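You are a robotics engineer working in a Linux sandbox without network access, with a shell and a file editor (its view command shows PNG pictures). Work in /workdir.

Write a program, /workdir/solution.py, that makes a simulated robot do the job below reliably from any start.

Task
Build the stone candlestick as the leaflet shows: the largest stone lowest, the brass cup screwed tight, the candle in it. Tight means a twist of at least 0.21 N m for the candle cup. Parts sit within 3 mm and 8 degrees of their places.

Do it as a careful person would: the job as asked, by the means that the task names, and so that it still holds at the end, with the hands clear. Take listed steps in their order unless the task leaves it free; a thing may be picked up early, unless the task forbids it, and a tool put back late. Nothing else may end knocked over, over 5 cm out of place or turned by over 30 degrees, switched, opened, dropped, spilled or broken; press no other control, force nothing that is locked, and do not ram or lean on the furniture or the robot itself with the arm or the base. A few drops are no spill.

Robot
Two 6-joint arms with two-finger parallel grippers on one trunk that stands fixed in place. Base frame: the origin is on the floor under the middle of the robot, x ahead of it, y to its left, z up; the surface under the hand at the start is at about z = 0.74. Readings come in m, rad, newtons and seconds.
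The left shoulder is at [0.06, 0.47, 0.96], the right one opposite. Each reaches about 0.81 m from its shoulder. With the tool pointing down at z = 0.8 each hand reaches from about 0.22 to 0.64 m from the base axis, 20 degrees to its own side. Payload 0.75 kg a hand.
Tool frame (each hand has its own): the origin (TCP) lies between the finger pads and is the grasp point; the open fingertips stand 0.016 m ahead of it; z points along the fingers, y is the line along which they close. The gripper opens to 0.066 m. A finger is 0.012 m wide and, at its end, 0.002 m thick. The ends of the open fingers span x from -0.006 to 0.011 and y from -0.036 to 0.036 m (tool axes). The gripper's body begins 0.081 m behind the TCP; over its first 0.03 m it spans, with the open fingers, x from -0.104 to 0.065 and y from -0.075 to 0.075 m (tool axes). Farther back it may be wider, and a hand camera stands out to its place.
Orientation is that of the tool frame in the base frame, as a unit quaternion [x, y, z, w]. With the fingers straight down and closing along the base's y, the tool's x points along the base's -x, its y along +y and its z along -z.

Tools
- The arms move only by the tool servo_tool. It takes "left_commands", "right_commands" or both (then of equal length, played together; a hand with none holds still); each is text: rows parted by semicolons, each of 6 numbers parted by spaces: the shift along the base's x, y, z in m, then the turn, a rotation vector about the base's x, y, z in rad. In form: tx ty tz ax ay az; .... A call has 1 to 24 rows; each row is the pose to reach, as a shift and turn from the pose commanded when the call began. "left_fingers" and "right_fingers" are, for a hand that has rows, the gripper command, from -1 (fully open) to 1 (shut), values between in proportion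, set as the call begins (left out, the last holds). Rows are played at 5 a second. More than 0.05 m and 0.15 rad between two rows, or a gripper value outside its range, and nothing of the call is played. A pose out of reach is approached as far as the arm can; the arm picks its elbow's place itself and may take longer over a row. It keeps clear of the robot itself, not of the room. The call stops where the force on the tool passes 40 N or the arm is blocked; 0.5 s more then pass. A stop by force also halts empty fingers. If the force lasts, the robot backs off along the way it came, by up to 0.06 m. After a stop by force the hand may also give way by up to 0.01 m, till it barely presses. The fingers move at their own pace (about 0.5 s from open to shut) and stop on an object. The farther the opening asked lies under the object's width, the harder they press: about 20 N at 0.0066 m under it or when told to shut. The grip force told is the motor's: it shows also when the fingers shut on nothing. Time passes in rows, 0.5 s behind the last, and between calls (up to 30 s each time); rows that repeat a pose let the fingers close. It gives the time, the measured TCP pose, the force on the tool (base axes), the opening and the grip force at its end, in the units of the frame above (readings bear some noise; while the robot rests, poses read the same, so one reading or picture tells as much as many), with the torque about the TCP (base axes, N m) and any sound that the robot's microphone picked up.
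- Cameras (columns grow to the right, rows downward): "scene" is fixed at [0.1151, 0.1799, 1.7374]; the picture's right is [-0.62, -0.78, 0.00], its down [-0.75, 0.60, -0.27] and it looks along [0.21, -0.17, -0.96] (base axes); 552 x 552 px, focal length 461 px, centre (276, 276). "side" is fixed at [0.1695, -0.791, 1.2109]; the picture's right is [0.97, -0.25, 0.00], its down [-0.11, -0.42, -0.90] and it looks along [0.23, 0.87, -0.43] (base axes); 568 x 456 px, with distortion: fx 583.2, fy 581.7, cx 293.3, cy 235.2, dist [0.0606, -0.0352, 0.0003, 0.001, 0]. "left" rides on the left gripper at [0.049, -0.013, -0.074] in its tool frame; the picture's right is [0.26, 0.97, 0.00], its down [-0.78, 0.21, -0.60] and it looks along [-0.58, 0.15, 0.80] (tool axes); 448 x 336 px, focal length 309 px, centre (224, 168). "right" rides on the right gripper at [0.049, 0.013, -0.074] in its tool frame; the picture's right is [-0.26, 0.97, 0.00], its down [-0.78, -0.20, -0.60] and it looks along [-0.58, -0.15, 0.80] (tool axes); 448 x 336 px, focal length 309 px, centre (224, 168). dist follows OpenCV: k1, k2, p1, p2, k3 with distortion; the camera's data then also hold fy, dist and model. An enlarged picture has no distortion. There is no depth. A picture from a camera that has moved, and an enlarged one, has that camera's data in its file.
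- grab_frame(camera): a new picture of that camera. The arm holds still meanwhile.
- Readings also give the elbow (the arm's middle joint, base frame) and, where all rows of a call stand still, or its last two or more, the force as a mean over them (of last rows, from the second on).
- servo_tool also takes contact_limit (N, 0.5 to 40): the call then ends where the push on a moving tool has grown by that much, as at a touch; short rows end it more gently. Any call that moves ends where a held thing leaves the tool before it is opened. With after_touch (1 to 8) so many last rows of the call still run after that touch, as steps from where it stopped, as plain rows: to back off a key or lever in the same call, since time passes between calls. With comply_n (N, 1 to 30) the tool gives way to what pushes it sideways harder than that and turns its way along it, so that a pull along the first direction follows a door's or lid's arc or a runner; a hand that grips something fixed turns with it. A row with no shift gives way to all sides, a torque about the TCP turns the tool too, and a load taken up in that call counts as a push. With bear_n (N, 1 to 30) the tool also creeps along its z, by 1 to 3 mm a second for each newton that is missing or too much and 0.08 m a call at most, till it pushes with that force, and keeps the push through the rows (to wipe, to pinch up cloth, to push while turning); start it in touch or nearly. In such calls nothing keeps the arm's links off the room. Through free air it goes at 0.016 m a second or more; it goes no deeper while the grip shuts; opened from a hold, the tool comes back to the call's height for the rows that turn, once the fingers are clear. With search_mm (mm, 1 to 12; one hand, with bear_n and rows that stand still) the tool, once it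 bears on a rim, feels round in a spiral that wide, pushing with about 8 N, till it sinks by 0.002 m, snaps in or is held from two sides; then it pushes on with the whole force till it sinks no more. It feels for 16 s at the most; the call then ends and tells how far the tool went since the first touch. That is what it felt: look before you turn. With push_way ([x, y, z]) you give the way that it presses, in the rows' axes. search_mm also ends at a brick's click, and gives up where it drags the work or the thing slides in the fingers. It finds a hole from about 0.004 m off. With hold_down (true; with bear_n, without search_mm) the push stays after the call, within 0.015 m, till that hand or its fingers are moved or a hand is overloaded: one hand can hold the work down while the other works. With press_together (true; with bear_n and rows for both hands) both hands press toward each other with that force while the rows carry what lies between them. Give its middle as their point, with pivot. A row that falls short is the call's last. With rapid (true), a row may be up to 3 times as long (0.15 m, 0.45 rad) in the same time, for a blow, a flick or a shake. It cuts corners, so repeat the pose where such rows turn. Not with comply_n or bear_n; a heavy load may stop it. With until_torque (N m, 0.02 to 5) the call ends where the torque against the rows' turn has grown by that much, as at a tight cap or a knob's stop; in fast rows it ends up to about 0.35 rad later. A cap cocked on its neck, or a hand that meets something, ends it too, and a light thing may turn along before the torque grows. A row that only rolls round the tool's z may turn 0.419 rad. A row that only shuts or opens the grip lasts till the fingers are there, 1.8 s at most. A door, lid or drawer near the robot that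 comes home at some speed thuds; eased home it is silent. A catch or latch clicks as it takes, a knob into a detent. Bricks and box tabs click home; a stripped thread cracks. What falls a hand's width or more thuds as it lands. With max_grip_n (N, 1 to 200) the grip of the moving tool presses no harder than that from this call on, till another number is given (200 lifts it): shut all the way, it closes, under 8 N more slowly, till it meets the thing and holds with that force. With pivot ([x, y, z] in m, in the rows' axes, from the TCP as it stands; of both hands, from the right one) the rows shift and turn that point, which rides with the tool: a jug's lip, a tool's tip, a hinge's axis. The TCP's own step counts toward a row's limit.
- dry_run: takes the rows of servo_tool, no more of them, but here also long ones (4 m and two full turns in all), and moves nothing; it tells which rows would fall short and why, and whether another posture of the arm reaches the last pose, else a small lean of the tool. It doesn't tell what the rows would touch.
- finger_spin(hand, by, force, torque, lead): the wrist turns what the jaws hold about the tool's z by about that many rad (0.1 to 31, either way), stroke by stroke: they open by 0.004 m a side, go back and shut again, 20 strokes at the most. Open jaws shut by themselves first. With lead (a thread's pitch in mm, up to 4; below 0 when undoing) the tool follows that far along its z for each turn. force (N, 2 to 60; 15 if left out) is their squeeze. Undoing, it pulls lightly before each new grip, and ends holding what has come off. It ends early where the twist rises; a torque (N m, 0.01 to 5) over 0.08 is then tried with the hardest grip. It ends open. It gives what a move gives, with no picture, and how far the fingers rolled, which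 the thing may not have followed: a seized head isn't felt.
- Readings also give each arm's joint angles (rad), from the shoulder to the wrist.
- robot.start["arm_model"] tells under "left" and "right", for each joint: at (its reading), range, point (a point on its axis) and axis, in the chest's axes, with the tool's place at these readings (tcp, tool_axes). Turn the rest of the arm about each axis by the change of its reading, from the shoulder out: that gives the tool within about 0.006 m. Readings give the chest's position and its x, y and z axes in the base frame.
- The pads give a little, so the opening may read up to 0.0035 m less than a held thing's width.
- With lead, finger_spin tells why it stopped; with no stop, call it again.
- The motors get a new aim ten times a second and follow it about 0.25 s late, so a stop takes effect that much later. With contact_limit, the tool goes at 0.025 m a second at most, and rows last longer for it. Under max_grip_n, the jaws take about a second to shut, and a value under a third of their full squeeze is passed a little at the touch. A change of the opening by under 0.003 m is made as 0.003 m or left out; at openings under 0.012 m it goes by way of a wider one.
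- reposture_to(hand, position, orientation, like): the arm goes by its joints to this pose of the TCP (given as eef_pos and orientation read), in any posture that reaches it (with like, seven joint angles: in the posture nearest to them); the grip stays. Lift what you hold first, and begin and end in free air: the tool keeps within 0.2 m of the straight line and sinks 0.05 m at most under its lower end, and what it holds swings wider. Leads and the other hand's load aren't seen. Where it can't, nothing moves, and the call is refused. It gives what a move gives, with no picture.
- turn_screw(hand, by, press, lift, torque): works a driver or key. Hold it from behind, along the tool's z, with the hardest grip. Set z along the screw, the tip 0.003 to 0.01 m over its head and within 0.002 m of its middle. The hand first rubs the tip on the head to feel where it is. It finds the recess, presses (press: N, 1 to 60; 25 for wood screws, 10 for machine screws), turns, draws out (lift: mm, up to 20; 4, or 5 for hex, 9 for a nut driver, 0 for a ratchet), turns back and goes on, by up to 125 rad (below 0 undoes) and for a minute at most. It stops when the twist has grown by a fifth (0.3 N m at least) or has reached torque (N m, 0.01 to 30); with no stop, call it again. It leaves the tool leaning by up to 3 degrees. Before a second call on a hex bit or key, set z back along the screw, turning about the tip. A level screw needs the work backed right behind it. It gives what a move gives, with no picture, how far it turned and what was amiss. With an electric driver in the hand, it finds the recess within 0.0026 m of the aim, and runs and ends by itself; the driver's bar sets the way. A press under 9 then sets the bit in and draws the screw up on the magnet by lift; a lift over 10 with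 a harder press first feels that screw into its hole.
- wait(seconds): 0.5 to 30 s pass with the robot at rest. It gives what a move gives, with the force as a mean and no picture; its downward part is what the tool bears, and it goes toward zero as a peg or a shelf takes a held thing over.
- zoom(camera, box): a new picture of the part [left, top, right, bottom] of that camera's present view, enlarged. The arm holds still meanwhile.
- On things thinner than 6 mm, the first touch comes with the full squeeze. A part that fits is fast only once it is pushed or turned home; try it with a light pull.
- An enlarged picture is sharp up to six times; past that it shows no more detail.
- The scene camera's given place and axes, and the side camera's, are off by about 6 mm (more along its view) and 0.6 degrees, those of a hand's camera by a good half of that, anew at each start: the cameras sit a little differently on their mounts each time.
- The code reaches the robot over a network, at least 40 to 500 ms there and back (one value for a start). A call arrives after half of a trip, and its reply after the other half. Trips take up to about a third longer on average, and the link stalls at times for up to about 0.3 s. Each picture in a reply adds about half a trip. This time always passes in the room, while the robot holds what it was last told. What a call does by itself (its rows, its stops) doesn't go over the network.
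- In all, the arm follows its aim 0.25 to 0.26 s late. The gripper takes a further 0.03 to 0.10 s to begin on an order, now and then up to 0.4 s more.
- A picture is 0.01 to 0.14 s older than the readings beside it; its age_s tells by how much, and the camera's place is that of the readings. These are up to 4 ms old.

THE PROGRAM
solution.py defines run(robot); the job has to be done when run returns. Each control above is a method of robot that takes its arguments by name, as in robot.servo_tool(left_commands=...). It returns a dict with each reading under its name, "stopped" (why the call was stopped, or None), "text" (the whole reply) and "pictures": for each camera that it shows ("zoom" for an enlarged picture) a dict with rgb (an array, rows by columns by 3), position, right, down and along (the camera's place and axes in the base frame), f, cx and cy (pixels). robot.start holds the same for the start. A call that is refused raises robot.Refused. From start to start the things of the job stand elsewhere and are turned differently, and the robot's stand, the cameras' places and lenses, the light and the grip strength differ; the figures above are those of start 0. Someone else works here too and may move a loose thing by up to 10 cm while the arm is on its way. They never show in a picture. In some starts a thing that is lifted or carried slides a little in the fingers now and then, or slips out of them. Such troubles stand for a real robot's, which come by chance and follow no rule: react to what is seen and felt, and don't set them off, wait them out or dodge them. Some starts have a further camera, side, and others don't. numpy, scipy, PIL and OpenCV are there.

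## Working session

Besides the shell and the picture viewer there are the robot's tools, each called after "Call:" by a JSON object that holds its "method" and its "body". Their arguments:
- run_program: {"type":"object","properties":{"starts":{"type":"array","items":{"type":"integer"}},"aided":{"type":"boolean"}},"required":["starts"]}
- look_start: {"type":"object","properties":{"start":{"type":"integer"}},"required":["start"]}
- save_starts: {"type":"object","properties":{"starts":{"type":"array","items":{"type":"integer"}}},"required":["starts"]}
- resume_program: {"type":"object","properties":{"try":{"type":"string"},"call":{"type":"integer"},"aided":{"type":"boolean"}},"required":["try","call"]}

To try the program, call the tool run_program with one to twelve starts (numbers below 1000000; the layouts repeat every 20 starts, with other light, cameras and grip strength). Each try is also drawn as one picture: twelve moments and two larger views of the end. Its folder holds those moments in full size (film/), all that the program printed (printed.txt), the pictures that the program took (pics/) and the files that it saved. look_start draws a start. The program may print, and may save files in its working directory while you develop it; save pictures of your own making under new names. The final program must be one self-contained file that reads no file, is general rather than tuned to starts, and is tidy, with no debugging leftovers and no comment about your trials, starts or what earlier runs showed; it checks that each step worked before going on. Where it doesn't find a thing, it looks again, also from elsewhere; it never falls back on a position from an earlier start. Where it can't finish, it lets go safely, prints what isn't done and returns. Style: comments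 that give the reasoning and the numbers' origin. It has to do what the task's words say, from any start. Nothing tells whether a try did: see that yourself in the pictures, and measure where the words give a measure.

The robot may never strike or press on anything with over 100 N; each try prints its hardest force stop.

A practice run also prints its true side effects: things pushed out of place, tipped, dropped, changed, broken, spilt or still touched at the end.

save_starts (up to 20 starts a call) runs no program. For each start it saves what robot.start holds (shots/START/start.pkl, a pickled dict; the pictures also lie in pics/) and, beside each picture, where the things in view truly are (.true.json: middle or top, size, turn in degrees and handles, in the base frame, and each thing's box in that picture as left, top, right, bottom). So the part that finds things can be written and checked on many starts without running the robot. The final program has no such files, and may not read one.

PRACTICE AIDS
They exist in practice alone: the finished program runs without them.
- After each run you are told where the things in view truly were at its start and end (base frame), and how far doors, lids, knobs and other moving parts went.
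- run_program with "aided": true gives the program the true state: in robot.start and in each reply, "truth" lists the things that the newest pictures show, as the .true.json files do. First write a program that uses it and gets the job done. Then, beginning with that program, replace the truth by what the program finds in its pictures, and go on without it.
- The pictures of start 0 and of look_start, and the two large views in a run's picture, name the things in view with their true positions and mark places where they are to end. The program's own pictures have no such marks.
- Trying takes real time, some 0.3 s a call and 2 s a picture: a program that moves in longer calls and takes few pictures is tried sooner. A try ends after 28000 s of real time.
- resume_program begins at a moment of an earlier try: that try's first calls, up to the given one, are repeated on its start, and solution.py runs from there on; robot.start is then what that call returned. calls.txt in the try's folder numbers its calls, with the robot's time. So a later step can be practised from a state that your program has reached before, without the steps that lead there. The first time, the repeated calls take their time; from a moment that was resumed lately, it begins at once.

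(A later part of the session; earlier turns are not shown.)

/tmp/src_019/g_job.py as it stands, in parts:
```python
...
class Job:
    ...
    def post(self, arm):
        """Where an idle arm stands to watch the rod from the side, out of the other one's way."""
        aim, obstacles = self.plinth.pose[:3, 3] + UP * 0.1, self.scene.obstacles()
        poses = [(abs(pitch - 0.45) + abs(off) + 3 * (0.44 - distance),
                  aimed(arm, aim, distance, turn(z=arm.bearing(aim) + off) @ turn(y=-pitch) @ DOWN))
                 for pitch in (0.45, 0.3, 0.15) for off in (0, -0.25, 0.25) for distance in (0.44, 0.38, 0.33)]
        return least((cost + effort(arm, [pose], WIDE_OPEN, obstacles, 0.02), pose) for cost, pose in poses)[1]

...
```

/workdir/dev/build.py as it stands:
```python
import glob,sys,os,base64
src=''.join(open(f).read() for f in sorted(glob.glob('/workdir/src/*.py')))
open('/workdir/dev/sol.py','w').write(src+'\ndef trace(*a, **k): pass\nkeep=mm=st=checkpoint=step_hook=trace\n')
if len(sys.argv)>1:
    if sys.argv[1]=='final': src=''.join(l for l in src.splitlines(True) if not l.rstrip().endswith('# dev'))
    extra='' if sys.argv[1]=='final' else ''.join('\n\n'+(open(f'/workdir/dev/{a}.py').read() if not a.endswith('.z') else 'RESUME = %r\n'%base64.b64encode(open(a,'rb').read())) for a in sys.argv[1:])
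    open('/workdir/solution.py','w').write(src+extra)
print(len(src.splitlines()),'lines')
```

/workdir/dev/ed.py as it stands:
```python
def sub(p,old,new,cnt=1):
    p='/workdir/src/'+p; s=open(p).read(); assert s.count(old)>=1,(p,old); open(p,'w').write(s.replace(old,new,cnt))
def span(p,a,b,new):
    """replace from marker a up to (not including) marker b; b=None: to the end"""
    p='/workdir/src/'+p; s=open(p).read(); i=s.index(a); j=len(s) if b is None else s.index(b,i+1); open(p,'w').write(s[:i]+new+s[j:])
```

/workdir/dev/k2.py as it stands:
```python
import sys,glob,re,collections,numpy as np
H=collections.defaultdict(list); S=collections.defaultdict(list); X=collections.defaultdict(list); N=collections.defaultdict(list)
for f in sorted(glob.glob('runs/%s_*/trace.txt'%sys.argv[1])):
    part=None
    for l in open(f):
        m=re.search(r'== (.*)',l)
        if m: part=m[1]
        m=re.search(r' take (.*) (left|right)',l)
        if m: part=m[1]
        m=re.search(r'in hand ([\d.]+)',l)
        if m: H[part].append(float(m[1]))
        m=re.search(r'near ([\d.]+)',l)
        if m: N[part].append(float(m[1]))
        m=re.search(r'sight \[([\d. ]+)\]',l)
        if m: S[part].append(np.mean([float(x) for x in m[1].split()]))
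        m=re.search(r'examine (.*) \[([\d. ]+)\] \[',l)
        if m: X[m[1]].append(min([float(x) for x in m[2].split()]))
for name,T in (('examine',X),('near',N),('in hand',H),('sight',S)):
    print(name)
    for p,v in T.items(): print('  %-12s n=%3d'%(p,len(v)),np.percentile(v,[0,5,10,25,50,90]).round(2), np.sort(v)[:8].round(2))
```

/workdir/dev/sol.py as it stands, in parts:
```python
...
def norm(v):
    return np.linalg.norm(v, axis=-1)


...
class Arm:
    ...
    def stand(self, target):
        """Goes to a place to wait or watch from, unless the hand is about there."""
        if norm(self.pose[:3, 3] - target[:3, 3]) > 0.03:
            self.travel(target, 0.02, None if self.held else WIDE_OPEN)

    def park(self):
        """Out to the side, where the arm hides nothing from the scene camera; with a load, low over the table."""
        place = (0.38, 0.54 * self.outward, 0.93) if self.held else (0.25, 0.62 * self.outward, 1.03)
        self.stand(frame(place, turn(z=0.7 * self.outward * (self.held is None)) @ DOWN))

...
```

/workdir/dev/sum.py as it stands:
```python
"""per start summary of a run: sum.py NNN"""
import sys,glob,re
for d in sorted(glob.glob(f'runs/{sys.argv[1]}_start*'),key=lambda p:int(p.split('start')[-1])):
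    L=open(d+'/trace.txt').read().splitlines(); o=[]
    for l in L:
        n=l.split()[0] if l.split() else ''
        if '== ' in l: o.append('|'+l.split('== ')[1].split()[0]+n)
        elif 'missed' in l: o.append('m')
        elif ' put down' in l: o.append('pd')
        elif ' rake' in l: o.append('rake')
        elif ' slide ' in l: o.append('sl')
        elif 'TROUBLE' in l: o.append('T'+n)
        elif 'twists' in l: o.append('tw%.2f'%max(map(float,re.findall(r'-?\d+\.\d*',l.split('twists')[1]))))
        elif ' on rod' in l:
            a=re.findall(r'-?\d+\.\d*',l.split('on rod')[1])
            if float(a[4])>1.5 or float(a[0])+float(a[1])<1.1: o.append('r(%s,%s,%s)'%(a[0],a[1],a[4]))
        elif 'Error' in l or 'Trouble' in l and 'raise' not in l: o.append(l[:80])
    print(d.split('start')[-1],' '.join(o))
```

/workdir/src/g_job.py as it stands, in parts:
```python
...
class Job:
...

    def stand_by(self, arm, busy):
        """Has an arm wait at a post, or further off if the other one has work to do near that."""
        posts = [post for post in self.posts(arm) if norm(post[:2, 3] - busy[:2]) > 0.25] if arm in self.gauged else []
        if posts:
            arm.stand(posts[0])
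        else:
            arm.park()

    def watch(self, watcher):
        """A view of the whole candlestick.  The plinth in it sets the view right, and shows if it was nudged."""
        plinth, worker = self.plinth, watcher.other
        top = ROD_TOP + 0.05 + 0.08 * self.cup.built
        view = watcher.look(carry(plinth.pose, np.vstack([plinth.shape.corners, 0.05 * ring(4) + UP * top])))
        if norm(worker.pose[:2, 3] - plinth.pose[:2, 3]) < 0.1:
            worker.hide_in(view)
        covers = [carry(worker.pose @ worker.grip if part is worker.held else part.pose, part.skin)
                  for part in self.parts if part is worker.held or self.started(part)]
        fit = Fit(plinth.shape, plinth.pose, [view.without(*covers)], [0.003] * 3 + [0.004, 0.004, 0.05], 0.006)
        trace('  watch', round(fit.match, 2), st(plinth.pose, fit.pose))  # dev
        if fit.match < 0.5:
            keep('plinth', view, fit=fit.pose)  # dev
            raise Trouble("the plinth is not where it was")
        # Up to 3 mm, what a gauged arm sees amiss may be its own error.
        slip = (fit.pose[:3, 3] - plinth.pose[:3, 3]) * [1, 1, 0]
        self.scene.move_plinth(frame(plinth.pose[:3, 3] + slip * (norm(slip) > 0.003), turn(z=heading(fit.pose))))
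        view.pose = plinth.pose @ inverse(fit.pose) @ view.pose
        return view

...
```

```bash
cd /workdir; python3 - <<'E'
import sys; sys.path.insert(0,'dev')
from ed import *
span('g_job.py','    def stand_by(','    def watch(','''    def stand_by(self, arm, busy):
        """Has an arm wait at a post, or further off if the other one has to reach past that to its work."""
        reach, posts = np.linspace(busy, arm.other.chain.shoulder, 9), self.posts(arm) if arm in self.gauged else []
        posts = [post for post in posts if norm(reach[:, :2] - post[:2, 3]).min() > 0.25]
        if posts:
            arm.stand(posts[0])
        else:
            arm.park()

''')
E
python3 dev/build.py hook
```

```text
1928 lines
```

Call:
{"method": "run_program", "body": {"starts": [41,42,44,45,50,51,54,58,57,79,63,76], "aided": true}}

```text
start 41: the program ran to its end; ended at 1203 s after 687 calls; force stops 0; side effects: none; picture: runs/029_start41/film.png
truly, at the start (base frame, m): slate plinth middle [0.55, 0.09, 0.816], turned -79.0 degrees; drilled stone middle [0.39, -0.004, 0.752], turned 131.0 degrees; drilled stone middle [0.5, 0.432, 0.759], turned 2.0 degrees; drilled stone middle [0.354, 0.101, 0.75], turned -111.0 degrees; drilled stone middle [0.43, 0.525, 0.749], turned 2.0 degrees; drilled stone middle [0.487, 0.351, 0.757], turned -136.0 degrees; wooden collar middle [0.412, -0.144, 0.761], turned 95.0 degrees; drip dish middle [0.497, -0.142, 0.76], turned 95.0 degrees; candle middle [0.51, -0.226, 0.798], turned 95.0 degrees; candle cup middle [0.421, -0.234, 0.765], turned 95.0 degrees; fittings board middle [0.461, -0.185, 0.752], turned -85.0 degrees; stone board middle [0.463, 0.34, 0.744], turned -81.0 degrees
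truly, at the end (base frame, m): slate plinth middle [0.359, -0.032, 0.816], turned -81.0 degrees; drilled stone middle [0.359, -0.03, 0.78], turned 98.0 degrees; drilled stone middle [0.359, -0.031, 0.803], turned -60.0 degrees; drilled stone middle [0.36, -0.032, 0.824], turned -60.0 degrees; drilled stone middle [0.359, -0.033, 0.844], turned -60.0 degrees; drilled stone middle [0.36, -0.032, 0.863], turned 119.0 degrees; wooden collar middle [0.359, -0.032, 0.877], turned 133.0 degrees; drip dish middle [0.359, -0.032, 0.886], turned 104.0 degrees; candle middle [0.359, -0.032, 0.948], turned 129.0 degrees; candle cup middle [0.359, -0.032, 0.901], turned 82.0 degrees; stone board middle [0.463, 0.339, 0.744], turned -81.0 degrees
[]
done 687 1762

start 42: the program ran to its end; ended at 1894 s after 832 calls; force stops 0; side effects: none; picture: runs/029_start42/film.png
truly, at the start (base frame, m): slate plinth middle [0.497, 0.041, 0.816], turned -98.0 degrees; drilled stone middle [0.523, 0.215, 0.76], turned 178.0 degrees; drilled stone middle [0.416, 0.4, 0.759], turned 6.0 degrees; drilled stone middle [0.299, 0.01, 0.75], turned -170.0 degrees; drilled stone middle [0.286, 0.347, 0.757], turned -69.0 degrees; drilled stone middle [0.36, 0.27, 0.757], turned 143.0 degrees; wooden collar middle [0.374, -0.17, 0.761], turned 86.0 degrees; drip dish middle [0.458, -0.18, 0.76], turned 86.0 degrees; candle middle [0.457, -0.265, 0.798], turned 86.0 degrees; candle cup middle [0.368, -0.259, 0.765], turned 86.0 degrees; stone board middle [0.386, 0.305, 0.744], turned -77.0 degrees; fittings board middle [0.415, -0.218, 0.752], turned -94.0 degrees; towel middle [0.652, 0.591, 0.761], its own corners [[0.757, 0.614, 0.758], [0.757, 0.53, 0.749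], [0.608, 0.619, 0.742], [0.56, 0.724, 0.743]], 26% lying open
truly, at the end (base frame, m): slate plinth middle [0.374, -0.044, 0.816], turned -88.0 degrees; drilled stone middle [0.374, -0.042, 0.78], turned 145.0 degrees; drilled stone middle [0.374, -0.045, 0.803], turned 120.0 degrees; drilled stone middle [0.374, -0.046, 0.824], turned -127.0 degrees; drilled stone middle [0.374, -0.043, 0.844], turned 122.0 degrees; drilled stone middle [0.374, -0.046, 0.863], turned 35.0 degrees; wooden collar middle [0.375, -0.044, 0.877], turned 119.0 degrees; drip dish middle [0.375, -0.044, 0.886], turned 97.0 degrees; candle middle [0.375, -0.045, 0.948], turned 102.0 degrees; candle cup middle [0.374, -0.044, 0.901], turned 55.0 degrees; stone board middle [0.386, 0.305, 0.744], turned -77.0 degrees
At the cup: the cup slipped out of the fingers.
[]
done 832 2434

start 44: the program ran to its end; ended at 1343 s after 700 calls; force stops 0; side effects: none; picture: runs/029_start44/film.png
truly, at the start (base frame, m): slate plinth middle [0.465, -0.063, 0.816], turned -89.0 degrees; drilled stone middle [0.455, 0.1, 0.76], turned 43.0 degrees; drilled stone middle [0.42, 0.309, 0.759], turned 12.0 degrees; drilled stone middle [0.339, -0.177, 0.75], turned 163.0 degrees; drilled stone middle [0.32, 0.122, 0.757], turned -95.0 degrees; drilled stone middle [0.394, 0.178, 0.757], turned -10.0 degrees; wooden collar middle [0.364, -0.278, 0.761], turned 94.0 degrees; drip dish middle [0.449, -0.278, 0.76], turned 94.0 degrees; candle middle [0.459, -0.362, 0.798], turned 94.0 degrees; candle cup middle [0.369, -0.368, 0.765], turned 94.0 degrees; stone board middle [0.399, 0.212, 0.744], turned -71.0 degrees; fittings board middle [0.411, -0.32, 0.752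], turned -86.0 degrees; leaflet middle [0.742, -0.097, 0.873], turned -86.0 degrees
truly, at the end (base frame, m): slate plinth middle [0.359, -0.034, 0.816], turned -78.0 degrees; drilled stone middle [0.359, -0.035, 0.78], turned -36.0 degrees; drilled stone middle [0.358, -0.033, 0.803], turned -60.0 degrees; drilled stone middle [0.36, -0.035, 0.824], turned -126.0 degrees; drilled stone middle [0.36, -0.035, 0.844], turned -58.0 degrees; drilled stone middle [0.358, -0.034, 0.863], turned -60.0 degrees; wooden collar middle [0.359, -0.034, 0.877], turned 128.0 degrees; drip dish middle [0.36, -0.034, 0.886], turned 94.0 degrees; candle middle [0.36, -0.034, 0.948], turned 130.0 degrees; candle cup middle [0.359, -0.034, 0.901], turned 95.0 degrees; fittings board middle [0.409, -0.322, 0.752], turned -87.0 degrees
At the grey stone: the right camera's pictures of the plinth do not agree.
[]
done 700 1853

start 45: the program ran to its end; ended at 1328 s after 669 calls; force stops 0; side effects: none; picture: runs/029_start45/film.png
truly, at the start (base frame, m): slate plinth middle [0.456, -0.006, 0.816], turned -53.0 degrees; drilled stone middle [0.489, 0.215, 0.752], turned -103.0 degrees; drilled stone middle [0.317, 0.441, 0.759], turned 57.0 degrees; drilled stone middle [0.337, 0.22, 0.758], turned 161.0 degrees; drilled stone middle [0.284, 0.001, 0.749], turned 102.0 degrees; drilled stone middle [0.383, 0.289, 0.757], turned -121.0 degrees; wooden collar middle [0.323, -0.167, 0.761], turned 84.0 degrees; drip dish middle [0.407, -0.181, 0.76], turned 84.0 degrees; candle middle [0.404, -0.266, 0.798], turned 84.0 degrees; candle cup middle [0.36, -0.237, 0.765], turned -25.0 degrees; fittings board middle [0.363, -0.217, 0.752], turned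 -96.0 degrees; stone board middle [0.345, 0.325, 0.744], turned -99.0 degrees
truly, at the end (base frame, m): slate plinth middle [0.361, -0.017, 0.816], turned -30.0 degrees; drilled stone middle [0.359, -0.019, 0.78], turned -81.0 degrees; drilled stone middle [0.36, -0.018, 0.803], turned 120.0 degrees; drilled stone middle [0.359, -0.017, 0.824], turned 122.0 degrees; drilled stone middle [0.36, -0.016, 0.844], turned 122.0 degrees; drilled stone middle [0.362, -0.017, 0.863], turned 122.0 degrees; wooden collar middle [0.361, -0.017, 0.877], turned 88.0 degrees; drip dish middle [0.361, -0.016, 0.886], turned 97.0 degrees; candle middle [0.361, -0.017, 0.948], turned 118.0 degrees; candle cup middle [0.361, -0.017, 0.901], turned -4.0 degrees; stone board middle [0.345, 0.325, 0.744], turned -99.0 degrees
At the black stone: the black stone is not where it was.
[]
done 669 1866

start 50: the program ran to its end; ended at 1543 s after 712 calls; force stops 0; side effects: none; picture: runs/029_start50/film.png
truly, at the start (base frame, m): slate plinth middle [0.447, -0.103, 0.816], turned -128.0 degrees; drilled stone middle [0.428, 0.07, 0.757], turned 122.0 degrees; drilled stone middle [0.413, 0.329, 0.759], turned 98.0 degrees; drilled stone middle [0.293, -0.123, 0.75], turned 168.0 degrees; drilled stone middle [0.294, -0.048, 0.749], turned -24.0 degrees; drilled stone middle [0.33, 0.179, 0.757], turned 77.0 degrees; wooden collar middle [0.325, -0.278, 0.761], turned 86.0 degrees; drip dish middle [0.409, -0.289, 0.76], turned 86.0 degrees; candle middle [0.409, -0.374, 0.798], turned 86.0 degrees; candle cup middle [0.319, -0.368, 0.765], turned 86.0 degrees; stone board middle [0.335, 0.224, 0.744], turned -103.0 degrees; fittings board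 middle [0.367, -0.326, 0.752], turned -94.0 degrees; yellow t-shirt middle [0.651, -0.584, 0.775], its own corners (two of the hem, then the upper outer ends) [[0.656, -0.504, 0.742], [0.674, -0.581, 0.742], [0.551, -0.602, 0.741], [0.723, -0.524, 0.743]], the middle of its top edge [0.598, -0.677, 0.742], 18% lying open; leaflet middle [0.716, -0.066, 0.873], turned -107.0 degrees
truly, at the end (base frame, m): slate plinth middle [0.38, -0.046, 0.816], turned -139.0 degrees; drilled stone middle [0.378, -0.043, 0.78], turned 144.0 degrees; drilled stone middle [0.379, -0.047, 0.803], turned 121.0 degrees; drilled stone middle [0.38, -0.047, 0.824], turned -128.0 degrees; drilled stone middle [0.38, -0.047, 0.844], turned -57.0 degrees; drilled stone middle [0.38, -0.046, 0.863], turned 121.0 degrees; wooden collar middle [0.38, -0.046, 0.877], turned 130.0 degrees; drip dish middle [0.379, -0.046, 0.886], turned 96.0 degrees; candle middle [0.38, -0.046, 0.948], turned 117.0 degrees; candle cup middle [0.38, -0.046, 0.901], turned 90.0 degrees; fittings board middle [0.365, -0.327, 0.752], turned -94.0 degrees
[]
done 712 2030

start 51: the program ran to its end; ended at 1346 s after 674 calls; force stops 0; side effects: none; picture: runs/029_start51/film.png
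truly, at the start (base frame, m): slate plinth middle [0.372, -0.114, 0.816], turned -12.0 degrees; drilled stone middle [0.498, 0.045, 0.753], turned -169.0 degrees; drilled stone middle [0.369, 0.359, 0.751], turned -96.0 degrees; drilled stone middle [0.351, 0.058, 0.758], turned -15.0 degrees; drilled stone middle [0.493, 0.231, 0.749], turned 112.0 degrees; drilled stone middle [0.395, 0.157, 0.757], turned -94.0 degrees; wooden collar middle [0.317, -0.281, 0.761], turned 91.0 degrees; drip dish middle [0.402, -0.285, 0.76], turned 91.0 degrees; candle middle [0.408, -0.37, 0.798], turned 91.0 degrees; candle cup middle [0.363, -0.344, 0.765], turned -99.0 degrees; stone board middle [0.355, 0.173, 0.744], turned -78.0 degrees; fittings board middle [0.362, -0.325, 0.752], turned -89.0 degrees; leaflet middle [0.718, -0.036, 0.873], turned -83.0 degrees
truly, at the end (base frame, m): slate plinth middle [0.35, -0.066, 0.816], turned -17.0 degrees; drilled stone middle [0.348, -0.064, 0.78], turned 143.0 degrees; drilled stone middle [0.35, -0.065, 0.803], turned -60.0 degrees; drilled stone middle [0.35, -0.067, 0.824], turned -60.0 degrees; drilled stone middle [0.351, -0.066, 0.844], turned 32.0 degrees; drilled stone middle [0.348, -0.067, 0.863], turned -71.0 degrees; wooden collar middle [0.35, -0.067, 0.877], turned 119.0 degrees; drip dish middle [0.35, -0.066, 0.886], turned 114.0 degrees; candle middle [0.35, -0.066, 0.948], turned 122.0 degrees; candle cup middle [0.35, -0.066, 0.901], turned -43.0 degrees; fittings board middle [0.36, -0.326, 0.752], turned -90.0 degrees
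At the red stone: the red stone slipped out of the fingers.
[]
done 674 1830

start 54: the program ran to its end; ended at 1114 s after 631 calls; force stops 0; side effects: none; picture: runs/029_start54/film.png
truly, at the start (base frame, m): slate plinth middle [0.485, 0.002, 0.816], turned 56.0 degrees; drilled stone middle [0.512, 0.167, 0.76], turned -110.0 degrees; drilled stone middle [0.47, 0.342, 0.759], turned -4.0 degrees; drilled stone middle [0.376, 0.161, 0.758], turned 173.0 degrees; drilled stone middle [0.321, 0.317, 0.757], turned -58.0 degrees; drilled stone middle [0.473, 0.255, 0.757], turned 17.0 degrees; wooden collar middle [0.421, -0.231, 0.761], turned 94.0 degrees; drip dish middle [0.506, -0.231, 0.76], turned 94.0 degrees; candle middle [0.517, -0.315, 0.798], turned 94.0 degrees; candle cup middle [0.442, -0.284, 0.765], turned 80.0 degrees; fittings board middle [0.469, -0.273, 0.752], turned -86.0 degrees; stone board middle [0.423, 0.254, 0.744], turned -87.0 degrees
truly, at the end (base frame, m): slate plinth middle [0.384, -0.056, 0.816], turned 82.0 degrees; drilled stone middle [0.385, -0.057, 0.78], turned -36.0 degrees; drilled stone middle [0.384, -0.055, 0.803], turned -59.0 degrees; drilled stone middle [0.383, -0.054, 0.824], turned 121.0 degrees; drilled stone middle [0.383, -0.055, 0.844], turned 123.0 degrees; drilled stone middle [0.383, -0.056, 0.863], turned -59.0 degrees; wooden collar middle [0.385, -0.055, 0.877], turned 98.0 degrees; drip dish middle [0.385, -0.055, 0.886], turned 125.0 degrees; candle middle [0.385, -0.055, 0.948], turned 126.0 degrees; candle cup middle [0.384, -0.056, 0.901], turned 60.0 degrees
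[]
done 631 1612

start 58: the program ran to its end; ended at 1343 s after 706 calls; force stops 0; side effects: none; picture: runs/029_start58/film.png
truly, at the start (base frame, m): slate plinth middle [0.449, -0.091, 0.816], turned -127.0 degrees; drilled stone middle [0.543, 0.138, 0.76], turned -10.0 degrees; drilled stone middle [0.392, 0.353, 0.757], turned -82.0 degrees; drilled stone middle [0.541, 0.268, 0.758], turned -22.0 degrees; drilled stone middle [0.325, 0.328, 0.757], turned 102.0 degrees; drilled stone middle [0.402, 0.265, 0.757], turned 126.0 degrees; wooden collar middle [0.361, -0.27, 0.761], turned 92.0 degrees; drip dish middle [0.446, -0.273, 0.76], turned 92.0 degrees; candle middle [0.453, -0.358, 0.798], turned 92.0 degrees; candle cup middle [0.382, -0.325, 0.765], turned 110.0 degrees; stone board middle [0.447, 0.224, 0.744], turned -81.0 degrees; fittings board middle [0.407, -0.314, 0.752], turned -88.0 degrees
truly, at the end (base frame, m): slate plinth middle [0.391, -0.045, 0.816], turned -130.0 degrees; drilled stone middle [0.393, -0.046, 0.78], turned -35.0 degrees; drilled stone middle [0.391, -0.045, 0.803], turned -59.0 degrees; drilled stone middle [0.393, -0.045, 0.824], turned -56.0 degrees; drilled stone middle [0.393, -0.046, 0.844], turned -57.0 degrees; drilled stone middle [0.393, -0.045, 0.863], turned 122.0 degrees; wooden collar middle [0.392, -0.045, 0.877], turned 75.0 degrees; drip dish middle [0.392, -0.046, 0.886], turned 99.0 degrees; candle middle [0.392, -0.045, 0.948], turned 126.0 degrees; candle cup middle [0.391, -0.045, 0.901], turned 103.0 degrees; fittings board middle [0.404, -0.316, 0.752], turned -89.0 degrees
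At the black stone: the black stone slipped out of the fingers.
[]
done 706 1856

start 57: the program ran to its end; ended at 1186 s after 663 calls; force stops 0; side effects: none; picture: runs/029_start57/film.png
truly, at the start (base frame, m): slate plinth middle [0.495, -0.076, 0.816], turned 164.0 degrees; drilled stone middle [0.317, -0.151, 0.752], turned 117.0 degrees; drilled stone middle [0.468, 0.312, 0.759], turned 77.0 degrees; drilled stone middle [0.338, 0.027, 0.75], turned -79.0 degrees; drilled stone middle [0.51, 0.158, 0.755], turned 128.0 degrees; drilled stone middle [0.37, 0.192, 0.757], turned -177.0 degrees; wooden collar middle [0.351, -0.309, 0.761], turned 107.0 degrees; drip dish middle [0.433, -0.288, 0.76], turned 107.0 degrees; candle middle [0.463, -0.368, 0.798], turned 107.0 degrees; candle cup middle [0.396, -0.364, 0.765], turned 65.0 degrees; fittings board middle [0.407, -0.338, 0.752], turned -73.0 degrees; stone board middle [0.401, 0.221, 0.744], turned -110.0 degrees
truly, at the end (base frame, m): slate plinth middle [0.401, -0.033, 0.816], turned 175.0 degrees; drilled stone middle [0.399, -0.031, 0.78], turned 148.0 degrees; drilled stone middle [0.401, -0.033, 0.803], turned 123.0 degrees; drilled stone middle [0.401, -0.035, 0.824], turned -127.0 degrees; drilled stone middle [0.399, -0.033, 0.844], turned 126.0 degrees; drilled stone middle [0.402, -0.034, 0.863], turned 124.0 degrees; wooden collar middle [0.4, -0.033, 0.877], turned 109.0 degrees; drip dish middle [0.401, -0.034, 0.886], turned 106.0 degrees; candle middle [0.401, -0.033, 0.948], turned 136.0 degrees; candle cup middle [0.401, -0.033, 0.901], turned 106.0 degrees; fittings board middle [0.404, -0.339, 0.752], turned -74.0 degrees
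At the grey stone: the red stone is not where it was.
[]
done 663 1741

start 79: the program ran to its end; ended at 1432 s after 717 calls; force stops 0; side effects: none; picture: runs/029_start79/film.png
truly, at the start (base frame, m): slate plinth middle [0.506, -0.116, 0.816], turned 57.0 degrees; drilled stone middle [0.327, -0.103, 0.752], turned -45.0 degrees; drilled stone middle [0.353, 0.308, 0.759], turned -23.0 degrees; drilled stone middle [0.347, 0.002, 0.75], turned -175.0 degrees; drilled stone middle [0.484, 0.033, 0.749], turned -19.0 degrees; drilled stone middle [0.414, 0.226, 0.757], turned 81.0 degrees; wooden collar middle [0.352, -0.271, 0.761], turned 94.0 degrees; drip dish middle [0.437, -0.27, 0.76], turned 94.0 degrees; candle middle [0.448, -0.354, 0.798], turned 94.0 degrees; candle cup middle [0.378, -0.323, 0.765], turned -50.0 degrees; stone board middle [0.41, 0.215, 0.744], turned -90.0 degrees; fittings board middle [0.4, -0.313, 0.752], turned -86.0 degrees; leaflet middle [0.741, -0.06, 0.873], turned -81.0 degrees
truly, at the end (base frame, m): slate plinth middle [0.374, -0.04, 0.816], turned 57.0 degrees; drilled stone middle [0.374, -0.039, 0.78], turned -179.0 degrees; drilled stone middle [0.375, -0.04, 0.803], turned -59.0 degrees; drilled stone middle [0.375, -0.041, 0.824], turned -127.0 degrees; drilled stone middle [0.375, -0.041, 0.844], turned -59.0 degrees; drilled stone middle [0.376, -0.04, 0.863], turned 121.0 degrees; wooden collar middle [0.375, -0.04, 0.877], turned 145.0 degrees; drip dish middle [0.375, -0.04, 0.886], turned 111.0 degrees; candle middle [0.375, -0.04, 0.948], turned 133.0 degrees; candle cup middle [0.374, -0.04, 0.901], turned -45.0 degrees; fittings board middle [0.398, -0.313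, 0.752], turned -86.0 degrees
[]
done 717 1931

start 63: the program ran to its end; ended at 1216 s after 640 calls; force stops 0; side effects: none; picture: runs/029_start63/film.png
truly, at the start (base frame, m): slate plinth middle [0.476, -0.011, 0.816], turned 1.0 degrees; drilled stone middle [0.477, 0.128, 0.76], turned 108.0 degrees; drilled stone middle [0.363, 0.384, 0.757], turned 95.0 degrees; drilled stone middle [0.534, 0.228, 0.758], turned 14.0 degrees; drilled stone middle [0.333, 0.039, 0.749], turned 50.0 degrees; drilled stone middle [0.455, 0.259, 0.757], turned -16.0 degrees; wooden collar middle [0.38, -0.222, 0.761], turned 88.0 degrees; drip dish middle [0.465, -0.231, 0.76], turned 88.0 degrees; candle middle [0.466, -0.316, 0.798], turned 88.0 degrees; candle cup middle [0.37, -0.273, 0.765], turned -114.0 degrees; fittings board middle [0.423, -0.269, 0.752], turned -92.0 degrees; stone board middle [0.443, 0.249, 0.744], turned -88.0 degrees
truly, at the end (base frame, m): slate plinth middle [0.365, -0.08, 0.816], turned -4.0 degrees; drilled stone middle [0.363, -0.077, 0.78], turned 141.0 degrees; drilled stone middle [0.365, -0.08, 0.803], turned 116.0 degrees; drilled stone middle [0.366, -0.081, 0.824], turned -61.0 degrees; drilled stone middle [0.365, -0.079, 0.844], turned 50.0 degrees; drilled stone middle [0.363, -0.079, 0.863], turned -62.0 degrees; wooden collar middle [0.365, -0.08, 0.877], turned 92.0 degrees; drip dish middle [0.365, -0.08, 0.886], turned 101.0 degrees; candle middle [0.365, -0.08, 0.948], turned 121.0 degrees; candle cup middle [0.365, -0.08, 0.901], turned -142.0 degrees
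[]
done 640 1753

start 76: the program ran to its end; ended at 1217 s after 644 calls; force stops 0; side effects: none; picture: runs/029_start76/film.png
truly, at the start (base frame, m): slate plinth middle [0.526, 0.001, 0.816], turned 43.0 degrees; drilled stone middle [0.44, 0.168, 0.76], turned -25.0 degrees; drilled stone middle [0.389, 0.377, 0.759], turned 45.0 degrees; drilled stone middle [0.301, 0.144, 0.758], turned -95.0 degrees; drilled stone middle [0.344, 0.058, 0.749], turned -61.0 degrees; drilled stone middle [0.416, 0.266, 0.757], turned 8.0 degrees; wooden collar middle [0.361, -0.229, 0.761], turned 98.0 degrees; drip dish middle [0.446, -0.222, 0.76], turned 98.0 degrees; candle middle [0.463, -0.305, 0.798], turned 98.0 degrees; candle cup middle [0.374, -0.319, 0.765], turned 98.0 degrees; stone board middle [0.366, 0.272, 0.744], turned -96.0 degrees; fittings board middle [0.412, -0.267, 0.752], turned -82.0 degrees
truly, at the end (base frame, m): slate plinth middle [0.325, -0.085, 0.816], turned 66.0 degrees; drilled stone middle [0.325, -0.087, 0.78], turned -64.0 degrees; drilled stone middle [0.325, -0.086, 0.803], turned -64.0 degrees; drilled stone middle [0.326, -0.087, 0.824], turned -127.0 degrees; drilled stone middle [0.326, -0.086, 0.844], turned -127.0 degrees; drilled stone middle [0.325, -0.086, 0.863], turned -66.0 degrees; wooden collar middle [0.325, -0.085, 0.877], turned 142.0 degrees; drip dish middle [0.326, -0.085, 0.886], turned 97.0 degrees; candle middle [0.326, -0.085, 0.948], turned 139.0 degrees; candle cup middle [0.325, -0.085, 0.901], turned 98.0 degrees
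[]
done 644 1663
```

```bash
cd /workdir; rm -rf /tmp/src_029; cp -r src /tmp/src_029; python3 dev/sum.py 029 | cut -c1-260; python3 dev/k2.py 029
```

```text
41 |grey0 pd pd sl |white212 |red258 |tan298 |black346 |collar391 |drip436 |cup480 r(0.78,0.61,5.) tw0.41 |candle636
42 |grey0 pd sl sl |white219 |red263 m |tan328 |black374 |collar420 m |drip495 m |cup559 T579 r(0.39,0.14,-1.9) r(0.81,0.61,4.8) tw0.42 |candle759 m
44 |grey0 sl sl T103 |white188 |red235 |tan278 m |black339 |collar382 |drip430 |cup473 r(0.75,0.61,4.8) tw0.35 |candle648
45 |grey0 pd sl |white184 |red228 |tan271 |black316 T324 |collar378 |drip423 |cup464 r(0.78,0.59,4.8) tw0.40 |candle619
50 |grey0 pd pd sl |white242 |red285 |tan331 |black378 |collar422 r(0.83,0.21,-0.1) |drip465 |cup507 r(0.73,0.6,4.9) tw0.44 |candle661
51 |grey0 sl sl |white155 |red209 T227 r(0.47,0.21,-0.5) |tan285 |black330 |collar374 r(0.86,0.15,-0.2) |drip421 |cup467 r(0.74,0.61,4.8) tw0.30 |candle623
54 |grey0 sl sl |white152 |red198 |tan237 |black282 |collar330 |drip380 |cup423 r(0.72,0.58,5.) tw0.40 |candle578
57 |grey0 T41 sl |white168 |red214 |tan263 |black312 |collar359 |drip407 |cup449 r(0.72,0.54,5.4) tw0.42 |candle610
58 |grey0 sl sl |white160 |red211 |tan253 |black304 T324 r(0.42,0.08,23.6) |collar381 |drip427 |cup475 r(0.7,0.54,5.6) tw0.43 |candle652
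63 |grey0 sl sl |white150 |red204 |tan255 |black304 |collar353 r(0.81,0.23,0.2) |drip395 |cup439 r(0.74,0.59,5.) tw0.41 |candle587
76 |grey0 sl sl |white155 |red202 |tan257 |black313 |collar357 r(0.82,0.26,-0.) |drip401 |cup443 r(0.7,0.55,5.1) tw0.41 |candle585
79 |grey0 pd pd sl |white220 |red267 |tan315 |black362 |collar409 |drip459 |cup502 r(0.76,0.63,5.) tw0.42 |candle666
examine
  grey stone   n= 14 [0.83 0.83 0.83 0.86 0.87 0.9 ] [0.83 0.83 0.84 0.86 0.87 0.87 0.87 0.87]
  red stone    n= 19 [0.04 0.78 0.87 0.88 0.89 0.91] [0.04 0.86 0.87 0.87 0.88 0.88 0.88 0.89]
  white stone  n= 12 [0.75 0.77 0.79 0.82 0.84 0.85] [0.75 0.79 0.82 0.82 0.83 0.84 0.84 0.84]
  tan stone    n= 15 [0.5  0.6  0.67 0.76 0.81 0.89] [0.5  0.65 0.71 0.74 0.77 0.78 0.81 0.81]
  black stone  n= 14 [0.11 0.61 0.88 0.88 0.89 0.9 ] [0.11 0.88 0.88 0.88 0.88 0.88 0.89 0.89]
  collar       n= 12 [0.89 0.9  0.9  0.9  0.92 0.94] [0.89 0.9  0.9  0.9  0.9  0.91 0.93 0.93]
  drip dish    n= 12 [0.75 0.76 0.76 0.77 0.78 0.79] [0.75 0.76 0.77 0.77 0.78 0.78 0.78 0.78]
  cup          n= 14 [0.06 0.48 0.71 0.74 0.75 0.77] [0.06 0.7  0.73 0.74 0.74 0.74 0.75 0.75]
  candle       n= 12 [0.82 0.83 0.83 0.84 0.85 0.87] [0.82 0.83 0.84 0.84 0.84 0.85 0.85 0.85]
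near
  grey stone   n= 30 [0.85 0.87 0.87 0.89 0.92 0.96] [0.85 0.87 0.87 0.87 0.88 0.88 0.89 0.89]
  red stone    n= 35 [0.91 0.92 0.93 0.94 0.95 0.97] [0.91 0.92 0.92 0.93 0.93 0.93 0.93 0.93]
  white stone  n= 26 [0.82 0.83 0.86 0.87 0.9  0.92] [0.82 0.82 0.86 0.86 0.87 0.87 0.87 0.88]
  tan stone    n= 28 [0.65 0.7  0.75 0.79 0.84 0.91] [0.65 0.68 0.74 0.75 0.76 0.77 0.78 0.79]
  black stone  n= 26 [0.93 0.93 0.93 0.93 0.94 0.96] [0.93 0.93 0.93 0.93 0.93 0.93 0.93 0.93]
  collar       n= 24 [0.87 0.88 0.88 0.89 0.9  0.93] [0.87 0.88 0.88 0.88 0.89 0.89 0.89 0.9 ]
  drip dish    n= 24 [0.79 0.81 0.82 0.83 0.86 0.91] [0.79 0.81 0.82 0.82 0.82 0.82 0.83 0.83]
  cup          n=178 [0.48 0.79 0.81 0.82 0.85 0.88] [0.48 0.6  0.76 0.77 0.78 0.78 0.79 0.79]
  candle       n= 24 [0.79 0.82 0.83 0.86 0.88 0.91] [0.79 0.82 0.83 0.83 0.84 0.85 0.86 0.87]
in hand
  grey stone   n= 77 [0.73 0.78 0.8  0.89 0.91 0.94] [0.73 0.74 0.74 0.76 0.78 0.79 0.79 0.79]
  red stone    n= 83 [0.7  0.76 0.79 0.92 0.94 0.95] [0.7  0.72 0.73 0.74 0.76 0.77 0.78 0.78]
  white stone  n= 73 [0.66 0.72 0.75 0.85 0.87 0.92] [0.66 0.69 0.71 0.71 0.72 0.75 0.75 0.75]
  tan stone    n= 80 [0.7  0.77 0.8  0.91 0.94 0.96] [0.7  0.75 0.75 0.77 0.77 0.77 0.77 0.79]
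  black stone  n= 72 [0.71 0.75 0.76 0.92 0.94 0.95] [0.71 0.71 0.72 0.74 0.75 0.76 0.76 0.76]
  collar       n= 79 [0.68 0.73 0.74 0.82 0.9  0.96] [0.68 0.72 0.72 0.73 0.73 0.74 0.74 0.74]
  drip dish    n= 75 [0.68 0.71 0.73 0.76 0.8  0.84] [0.68 0.69 0.7  0.71 0.71 0.72 0.73 0.73]
  cup          n= 62 [0.82 0.84 0.86 0.87 0.89 0.92] [0.82 0.83 0.83 0.84 0.84 0.84 0.86 0.86]
  candle       n= 77 [0.76 0.81 0.84 0.86 0.89 0.94] [0.76 0.78 0.79 0.79 0.81 0.81 0.83 0.83]
sight
  grey stone   n= 12 [0.66 0.81 0.94 0.95 0.96 0.98] [0.66 0.94 0.95 0.96 0.96 0.96 0.96 0.96]
  white stone  n= 12 [0.83 0.87 0.9  0.92 0.93 0.95] [0.83 0.9  0.92 0.92 0.92 0.92 0.94 0.94]
  red stone    n= 13 [0.93 0.95 0.96 0.97 0.98 0.98] [0.93 0.96 0.96 0.97 0.98 0.98 0.98 0.98]
  tan stone    n= 13 [0.91 0.93 0.95 0.96 0.96 0.98] [0.91 0.95 0.96 0.96 0.96 0.96 0.96 0.96]
  black stone  n= 12 [0.98 0.98 0.98 0.98 0.99 0.99] [0.98 0.98 0.98 0.98 0.98 0.98 0.99 0.99]
  collar       n= 13 [0.77 0.81 0.84 0.9  0.92 0.95] [0.77 0.84 0.86 0.9  0.9  0.91 0.92 0.92]
  drip dish    n= 13 [0.64 0.65 0.66 0.66 0.68 0.71] [0.64 0.66 0.66 0.66 0.68 0.68 0.68 0.68]
  cup          n= 12 [0.61 0.65 0.68 0.73 0.76 0.8 ] [0.61 0.68 0.7  0.74 0.74 0.74 0.77 0.78]
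  candle       n= 13 [0.62 0.63 0.64 0.64 0.68 0.73] [0.62 0.64 0.64 0.64 0.66 0.68 0.68 0.68]
```

```bash
cd /workdir; awk '/== cup/,/== candle/' runs/029_start42/trace.txt | grep -vE "land|watch|tip|truth" | cut -c1-170 | head -60; grep -B3 -A3 TROUBLE runs/029_start44/trace.txt | cut -c1-170
```

```text
559 == cup
566   examine cup [0.75 0.76] [-0.1 -0.1 -0.4] mm [0.1 0.1 0.4] deg at [373.6 -257. 764.6] lean 0.0
566  take cup right cost 0.23 slant 0.0
569   near 0.88 [-0.2 -0.4 0.1] mm [0. 0. 0.] deg pad [0.9 -0.6 35.3]
574   near 0.9 [0.4 -0.2 -0.2] mm [-0.3 -0.4 -0. ] deg pad [-0.5 0.2 -0.4]
574   waist in tool [2.5 0.2 3.6]
578   in hand 0.93 [-0.3 0.2 -0.5] mm [-0.3 -0. 0. ] deg gap 27.7
579   [stopped: stopped in row 6 (right hand): the held thing left the tool; the commanded pose is now the measured one]
579 TROUBLE the cup slipped out of the fingers 
588 survey [380.2 -41.6] missing []
592   on rod cup 0.39 0.14 [0.5 0.1 -1.9] mm [-0.1 -0. -0. ] deg
601   examine cup [0.77 0.81] [1.2 2.2 -1. ] mm [-0. 0.1 0.1] deg at [374. -259.8 764. ] lean 0.0
601  take cup right cost 0.24 slant 0.0
604   near 0.87 [-0.6 0.7 0.9] mm [0.3 0.3 -0. ] deg pad [-0.5 1.2 33.2]
609   near 0.89 [0.1 -0.4 -0.2] mm [-0.3 -0.5 -0. ] deg pad [-1. -0.5 0.1]
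609   waist in tool [2. -0.5 4.1]
613   in hand 0.9 [-0.2 0.2 -0.3] mm [-0.3 -0.2 -0. ] deg gap 28.1
617   in hand 0.89 [0.2 0. 0. ] mm [-0.1 0.2 0. ] deg gap 27.7
626   in hand 0.89 [-0.2 0.1 0.1] mm [-0.1 -0.4 -0. ] deg gap 27.7
626   sight [0.77 0.72] error [0.5 -0.3 0.1] [-0.1 -0.6 -0.1] mm [-0.1 0.1 -0. ] deg foot [1.1 -0.5 15.4] lean 0.4
634   in hand 0.9 [-0. -0. 0.1] mm [-0. 0.1 -0. ] deg gap 27.7
634   over [0.2 -0. 4.8]
636   in hand 0.93 [0.2 -0. -0.1] mm [0.2 -0.2 0. ] deg gap 27.7
636   started [0.2 -0.2 -3.4] hand 916.4
640   on rod cup 0.81 0.61 [0.1 -0.1 4.8] mm [-0. -0.1 -30.8] deg
645   near 0.48 [-0.9 2.1 -6.6] mm [0.6 -2. 0. ] deg pad [-0.4 -3.8 37.1]
652   near 0.6 [0.4 1. 3.3] mm [-1.2 1.4 -0.9] deg pad [1.1 -0.8 -3.4]
657   near 0.88 [1.6 0.5 3.2] mm [0.8 0.5 0.1] deg pad [0.6 -0.1 -3.2]
657   waist in tool [0.6 -0.1 0.7]
660    roll -0.11 at [1. 3.9 171.8] lean 0.6 T 0.03 gap 28.1
661    roll 2.19 at [0.9 2.9 171. ] lean 0.6 T 0.06 gap 28.1
670   near 0.86 [0.6 -0. 1.5] mm [-0.1 0.1 0. ] deg pad [2.5 1.2 32.6]
675   near 0.85 [0.1 0.1 0.7] mm [0.2 -0.3 0. ] deg pad [-0.2 1.2 -1. ]
675   waist in tool [-0.2 1.2 3. ]
678    roll -0.12 at [0.6 2.3 173.6] lean 0.6 T 0.08 gap 27.7
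679    roll 2.17 at [0.8 5. 173. ] lean 0.6 T 0.02 gap 27.7
687   near 0.87 [0.6 -1.2 1.6] mm [0.1 -0. 0. ] deg pad [2.8 2.8 33.6]
693   near 0.86 [0.3 -0.1 -0.1] mm [0.1 0.1 0. ] deg pad [0.7 -0.2 0.2]
693   waist in tool [0.7 -0.2 4.2]
696    roll -0.13 at [1. 3.7 174.6] lean 0.3 T 0.04 gap 27.7
697    roll 2.17 at [1.1 3.3 174. ] lean 0.1 T 0.04 gap 27.7
705   near 0.86 [0.5 -0.5 0.7] mm [0.2 0.1 0. ] deg pad [2.2 1.2 33.9]
711   near 0.85 [0. 0.2 0. ] mm [0. 0. 0.] deg pad [-0.1 0.1 0.8]
711   waist in tool [-0.1 0.1 4.8]
714    roll -0.13 at [1. 2.9 173.8] lean 0.6 T 0.07 gap 27.7
715    roll 2.16 at [0.9 3.8 173. ] lean 0.8 T 0.05 gap 27.7
723   near 0.86 [0.9 -0.6 1.4] mm [-0.4 -0.1 -0. ] deg pad [2.1 2.2 34.1]
728   near 0.86 [0.1 0.2 -0.1] mm [0.4 0. 0. ] deg pad [-0.9 0.1 -0.9]
728   waist in tool [-0.9 0.1 3.1]
731    roll -0.13 at [0.5 2.5 171.3] lean 0.7 T 0.06 gap 27.7
732    roll 2.17 at [0.5 5. 170.7] lean 0.3 T 0.01 gap 27.7
740   near 0.87 [0.6 -0.5 1.2] mm [0. 0.2 0. ] deg pad [2.8 1.7 33.6]
745   near 0.82 [0.3 -0. -0. ] mm [0.2 0.1 -0. ] deg pad [-0.4 0.2 0.4]
745   waist in tool [-0.4 0.2 4.4]
748    roll -0.14 at [0.8 2.7 171.8] lean 0.8 T 0.18 gap 28.1
749   [stopped: stopped in row 7 (right hand): the torque grew by the amount asked; the commanded pose is now the measured one]
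749    roll 0.66 at [1. 3.5 171.5] lean 0.5 T -0.35 gap 27.4
755   twists [-0.03 0.33 0.36 0.34 0.37 0.42]
759   on rod cup 0.78 0.58 [0.1 -0. -0. ] mm [0.4 0.2 -0.1] deg
759 == candle
40  gap 7.1
53 survey [371.1 -49.3] missing []
78 gauge left [1.81 0.88 2.03 1.01 2.62] [0.52 0.09 0.49 0.03 -0.88 -3.47]
103 TROUBLE the right camera's pictures of the plinth do not agree 
106 survey [371.1 -49.3] missing []
131 gauge right [3.59 1.58 1.94 3.32 4.66 2.53] [-0.12 0.49 -0.23 0.87 -1.4 -0.2 ]
141   examine grey stone [0.9 0.83] [0.7 1.3 1.1] mm [-0.1 -0.3 1.1] deg at [464.5 85. 760.9] lean 0.0
```

```bash
cd /workdir; for f in runs/029_*/trace.txt runs/026_*/trace.txt; do echo -n "$(echo $f | cut -c6-16) free:$(grep ' roll' $f | sed 's/.* T //; s/ gap.*//' | tr '\n' ' ' | cut -c1-60) | "; grep twists $f | sed 's/.*twists//; s/0\././g' | tr '\n' ' '; echo; done | cut -c1-230
```

```text
029_start41 free:0.08 0.05 0.06 0.06 0.07 0.06 0.07 0.04 0.04 0.06 0.16 -0.3  |  [.04 .33 .41] 
029_start42 free:0.03 0.06 0.08 0.02 0.04 0.04 0.07 0.05 0.06 0.01 0.18 -0.35 |  [-.03 .33 .36 .34 .37 .42] 
029_start44 free:0.02 0.04 0.06 0.06 0.05 0.01 0.1 0.05 0.05 0.05 -0.13  |  [.17 .17 .23 .19 .21 .21 .23 .25 .28 .2 .28 .26 .29 .31 .32 .29 .32 .33 .34 .35] 
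029_start45 free:0.05 0.01 0.07 0.06 0.07 0.07 0.06 0.09 0.08 0.1 0.17 -0.31  |  [.15 .33 .39 .4 ] 
029_start50 free:0.04 0.03 0.04 0.08 0.08 0.08 0.06 0.05 0.05 0.06 0.2 -0.3  |  [.11 .32 .37 .38 .35 .39 .4 .44] 
029_start51 free:0.06 0.03 0.04 0.07 0.08 0.06 0.04 0.07 0.04 0.04 0.0  |  [.15 .13 .18 .16 .2 .19 .22 .23 .21 .19 .2 .21 .27 .29 .22 .22 .26 .27 .29 .3 ] 
029_start54 free:0.05 0.09 0.07 0.07 0.04 0.05 0.07 0.06 0.01 0.03 0.18 -0.31 |  [.14 .32 .38 .38 .4 ] 
029_start57 free:0.07 0.07 0.07 0.03 0.04 0.04 0.08 0.06 0.07 0.1 0.19 -0.35  |  [.02 .31 .42] 
029_start58 free:0.1 0.04 0.09 0.03 0.06 0.1 0.05 0.07 0.08 0.09 0.22 -0.38  |  [.04 .36 .43] 
029_start63 free:0.06 0.01 0.09 0.06 0.06 0.05 0.08 0.07 0.14 0.08 0.19 -0.3  |  [.13 .38 .41] 
029_start76 free:0.05 0.03 0.05 -0.03 0.08 0.07 0.02 -0.0 0.04 0.04 0.14 -0.3 |  [.13 .36 .35 .41] 
029_start79 free:0.05 0.05 0.07 0.05 0.03 0.08 0.05 0.05 0.06 0.02 0.2 -0.35  |  [-. .32 .42] 
026_start20 free:0.07 0.05 0.1 0.04 0.08 0.11 0.07 0.08 0.07 0.03 0.16 -0.38  |  [.03 .36 .44] 
026_start23 free:0.05 0.02 0.04 0.08 0.05 0.06 0.01 0.05 0.07 0.09 0.15 -0.31 |  [-.01 .3 .38 .35 .39 .4 .4 .43] 
026_start26 free:0.05 0.06 0.08 0.01 0.09 0.03 0.07 0.06 0.08 0.05 0.15 -0.29 |  [.15 .38 .41] 
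026_start27 free:0.05 0.05 0.05 0.03 0.03 0.05 0.06 0.05 0.03 0.08 0.15 -0.3  |  [.11 .36 .4 .39 .37 .42] 
026_start28 free:0.09 0.06 0.03 0.04 0.07 0.02 0.07 0.04 0.05 0.02 0.14 -0.27 |  [.11 .37 .37 .38 .37 .36 .39 .36 .38 .37 .38 .37 .36 .34 .21 .29 .27 .19 .2 .17] 
026_start29 free:0.06 0.04 0.03 0.03 0.05 0.05 0.08 0.06 0.1 0.05 0.17 -0.16  |  [.14 .34 .35 .33 .32 .3 .29 .23 .22 .19 .31 .29 .28 .18 .16 .12 .16 .25 .2 .25] 
026_start32 free:0.07 0.03 0.03 0.02 0.06 0.04 0.06 0.02 0.02 0.04 0.19 -0.2  |  [.1 .29 .31 .31 .28 .35 .35 .28 .29 .26 .22 .22 .19 .2 .29 .23 .27 .25 .27 .29] 
026_start33 free:0.08 0.04 0.05 0.07 0.04 0.03 0.08 0.03 0.07 0.05 0.1 -0.3  |  [.15 .34 .37 .32 .36 .35 .39 .37 .41] 
026_start35 free:0.06 0.05 0.07 0.08 0.06 0.07 0.05 0.07 0.06 0.04 0.18 -0.36 |  [.04 .37 .44] 
026_start36 free:0.06 0.07 0.03 0.05 0.05 0.05 0.05 0.02 0.06 0.01 0.18 -0.31 |  [-.03 .34 .41] 
026_start37 free: | 
026_start39 free:0.06 0.05 0.05 0.07 0.07 0.06 0.04 0.02 0.08 0.06 0.12 -0.23 |  [.12 .3 .31 .33 .33 .32 .36 .41] 
```

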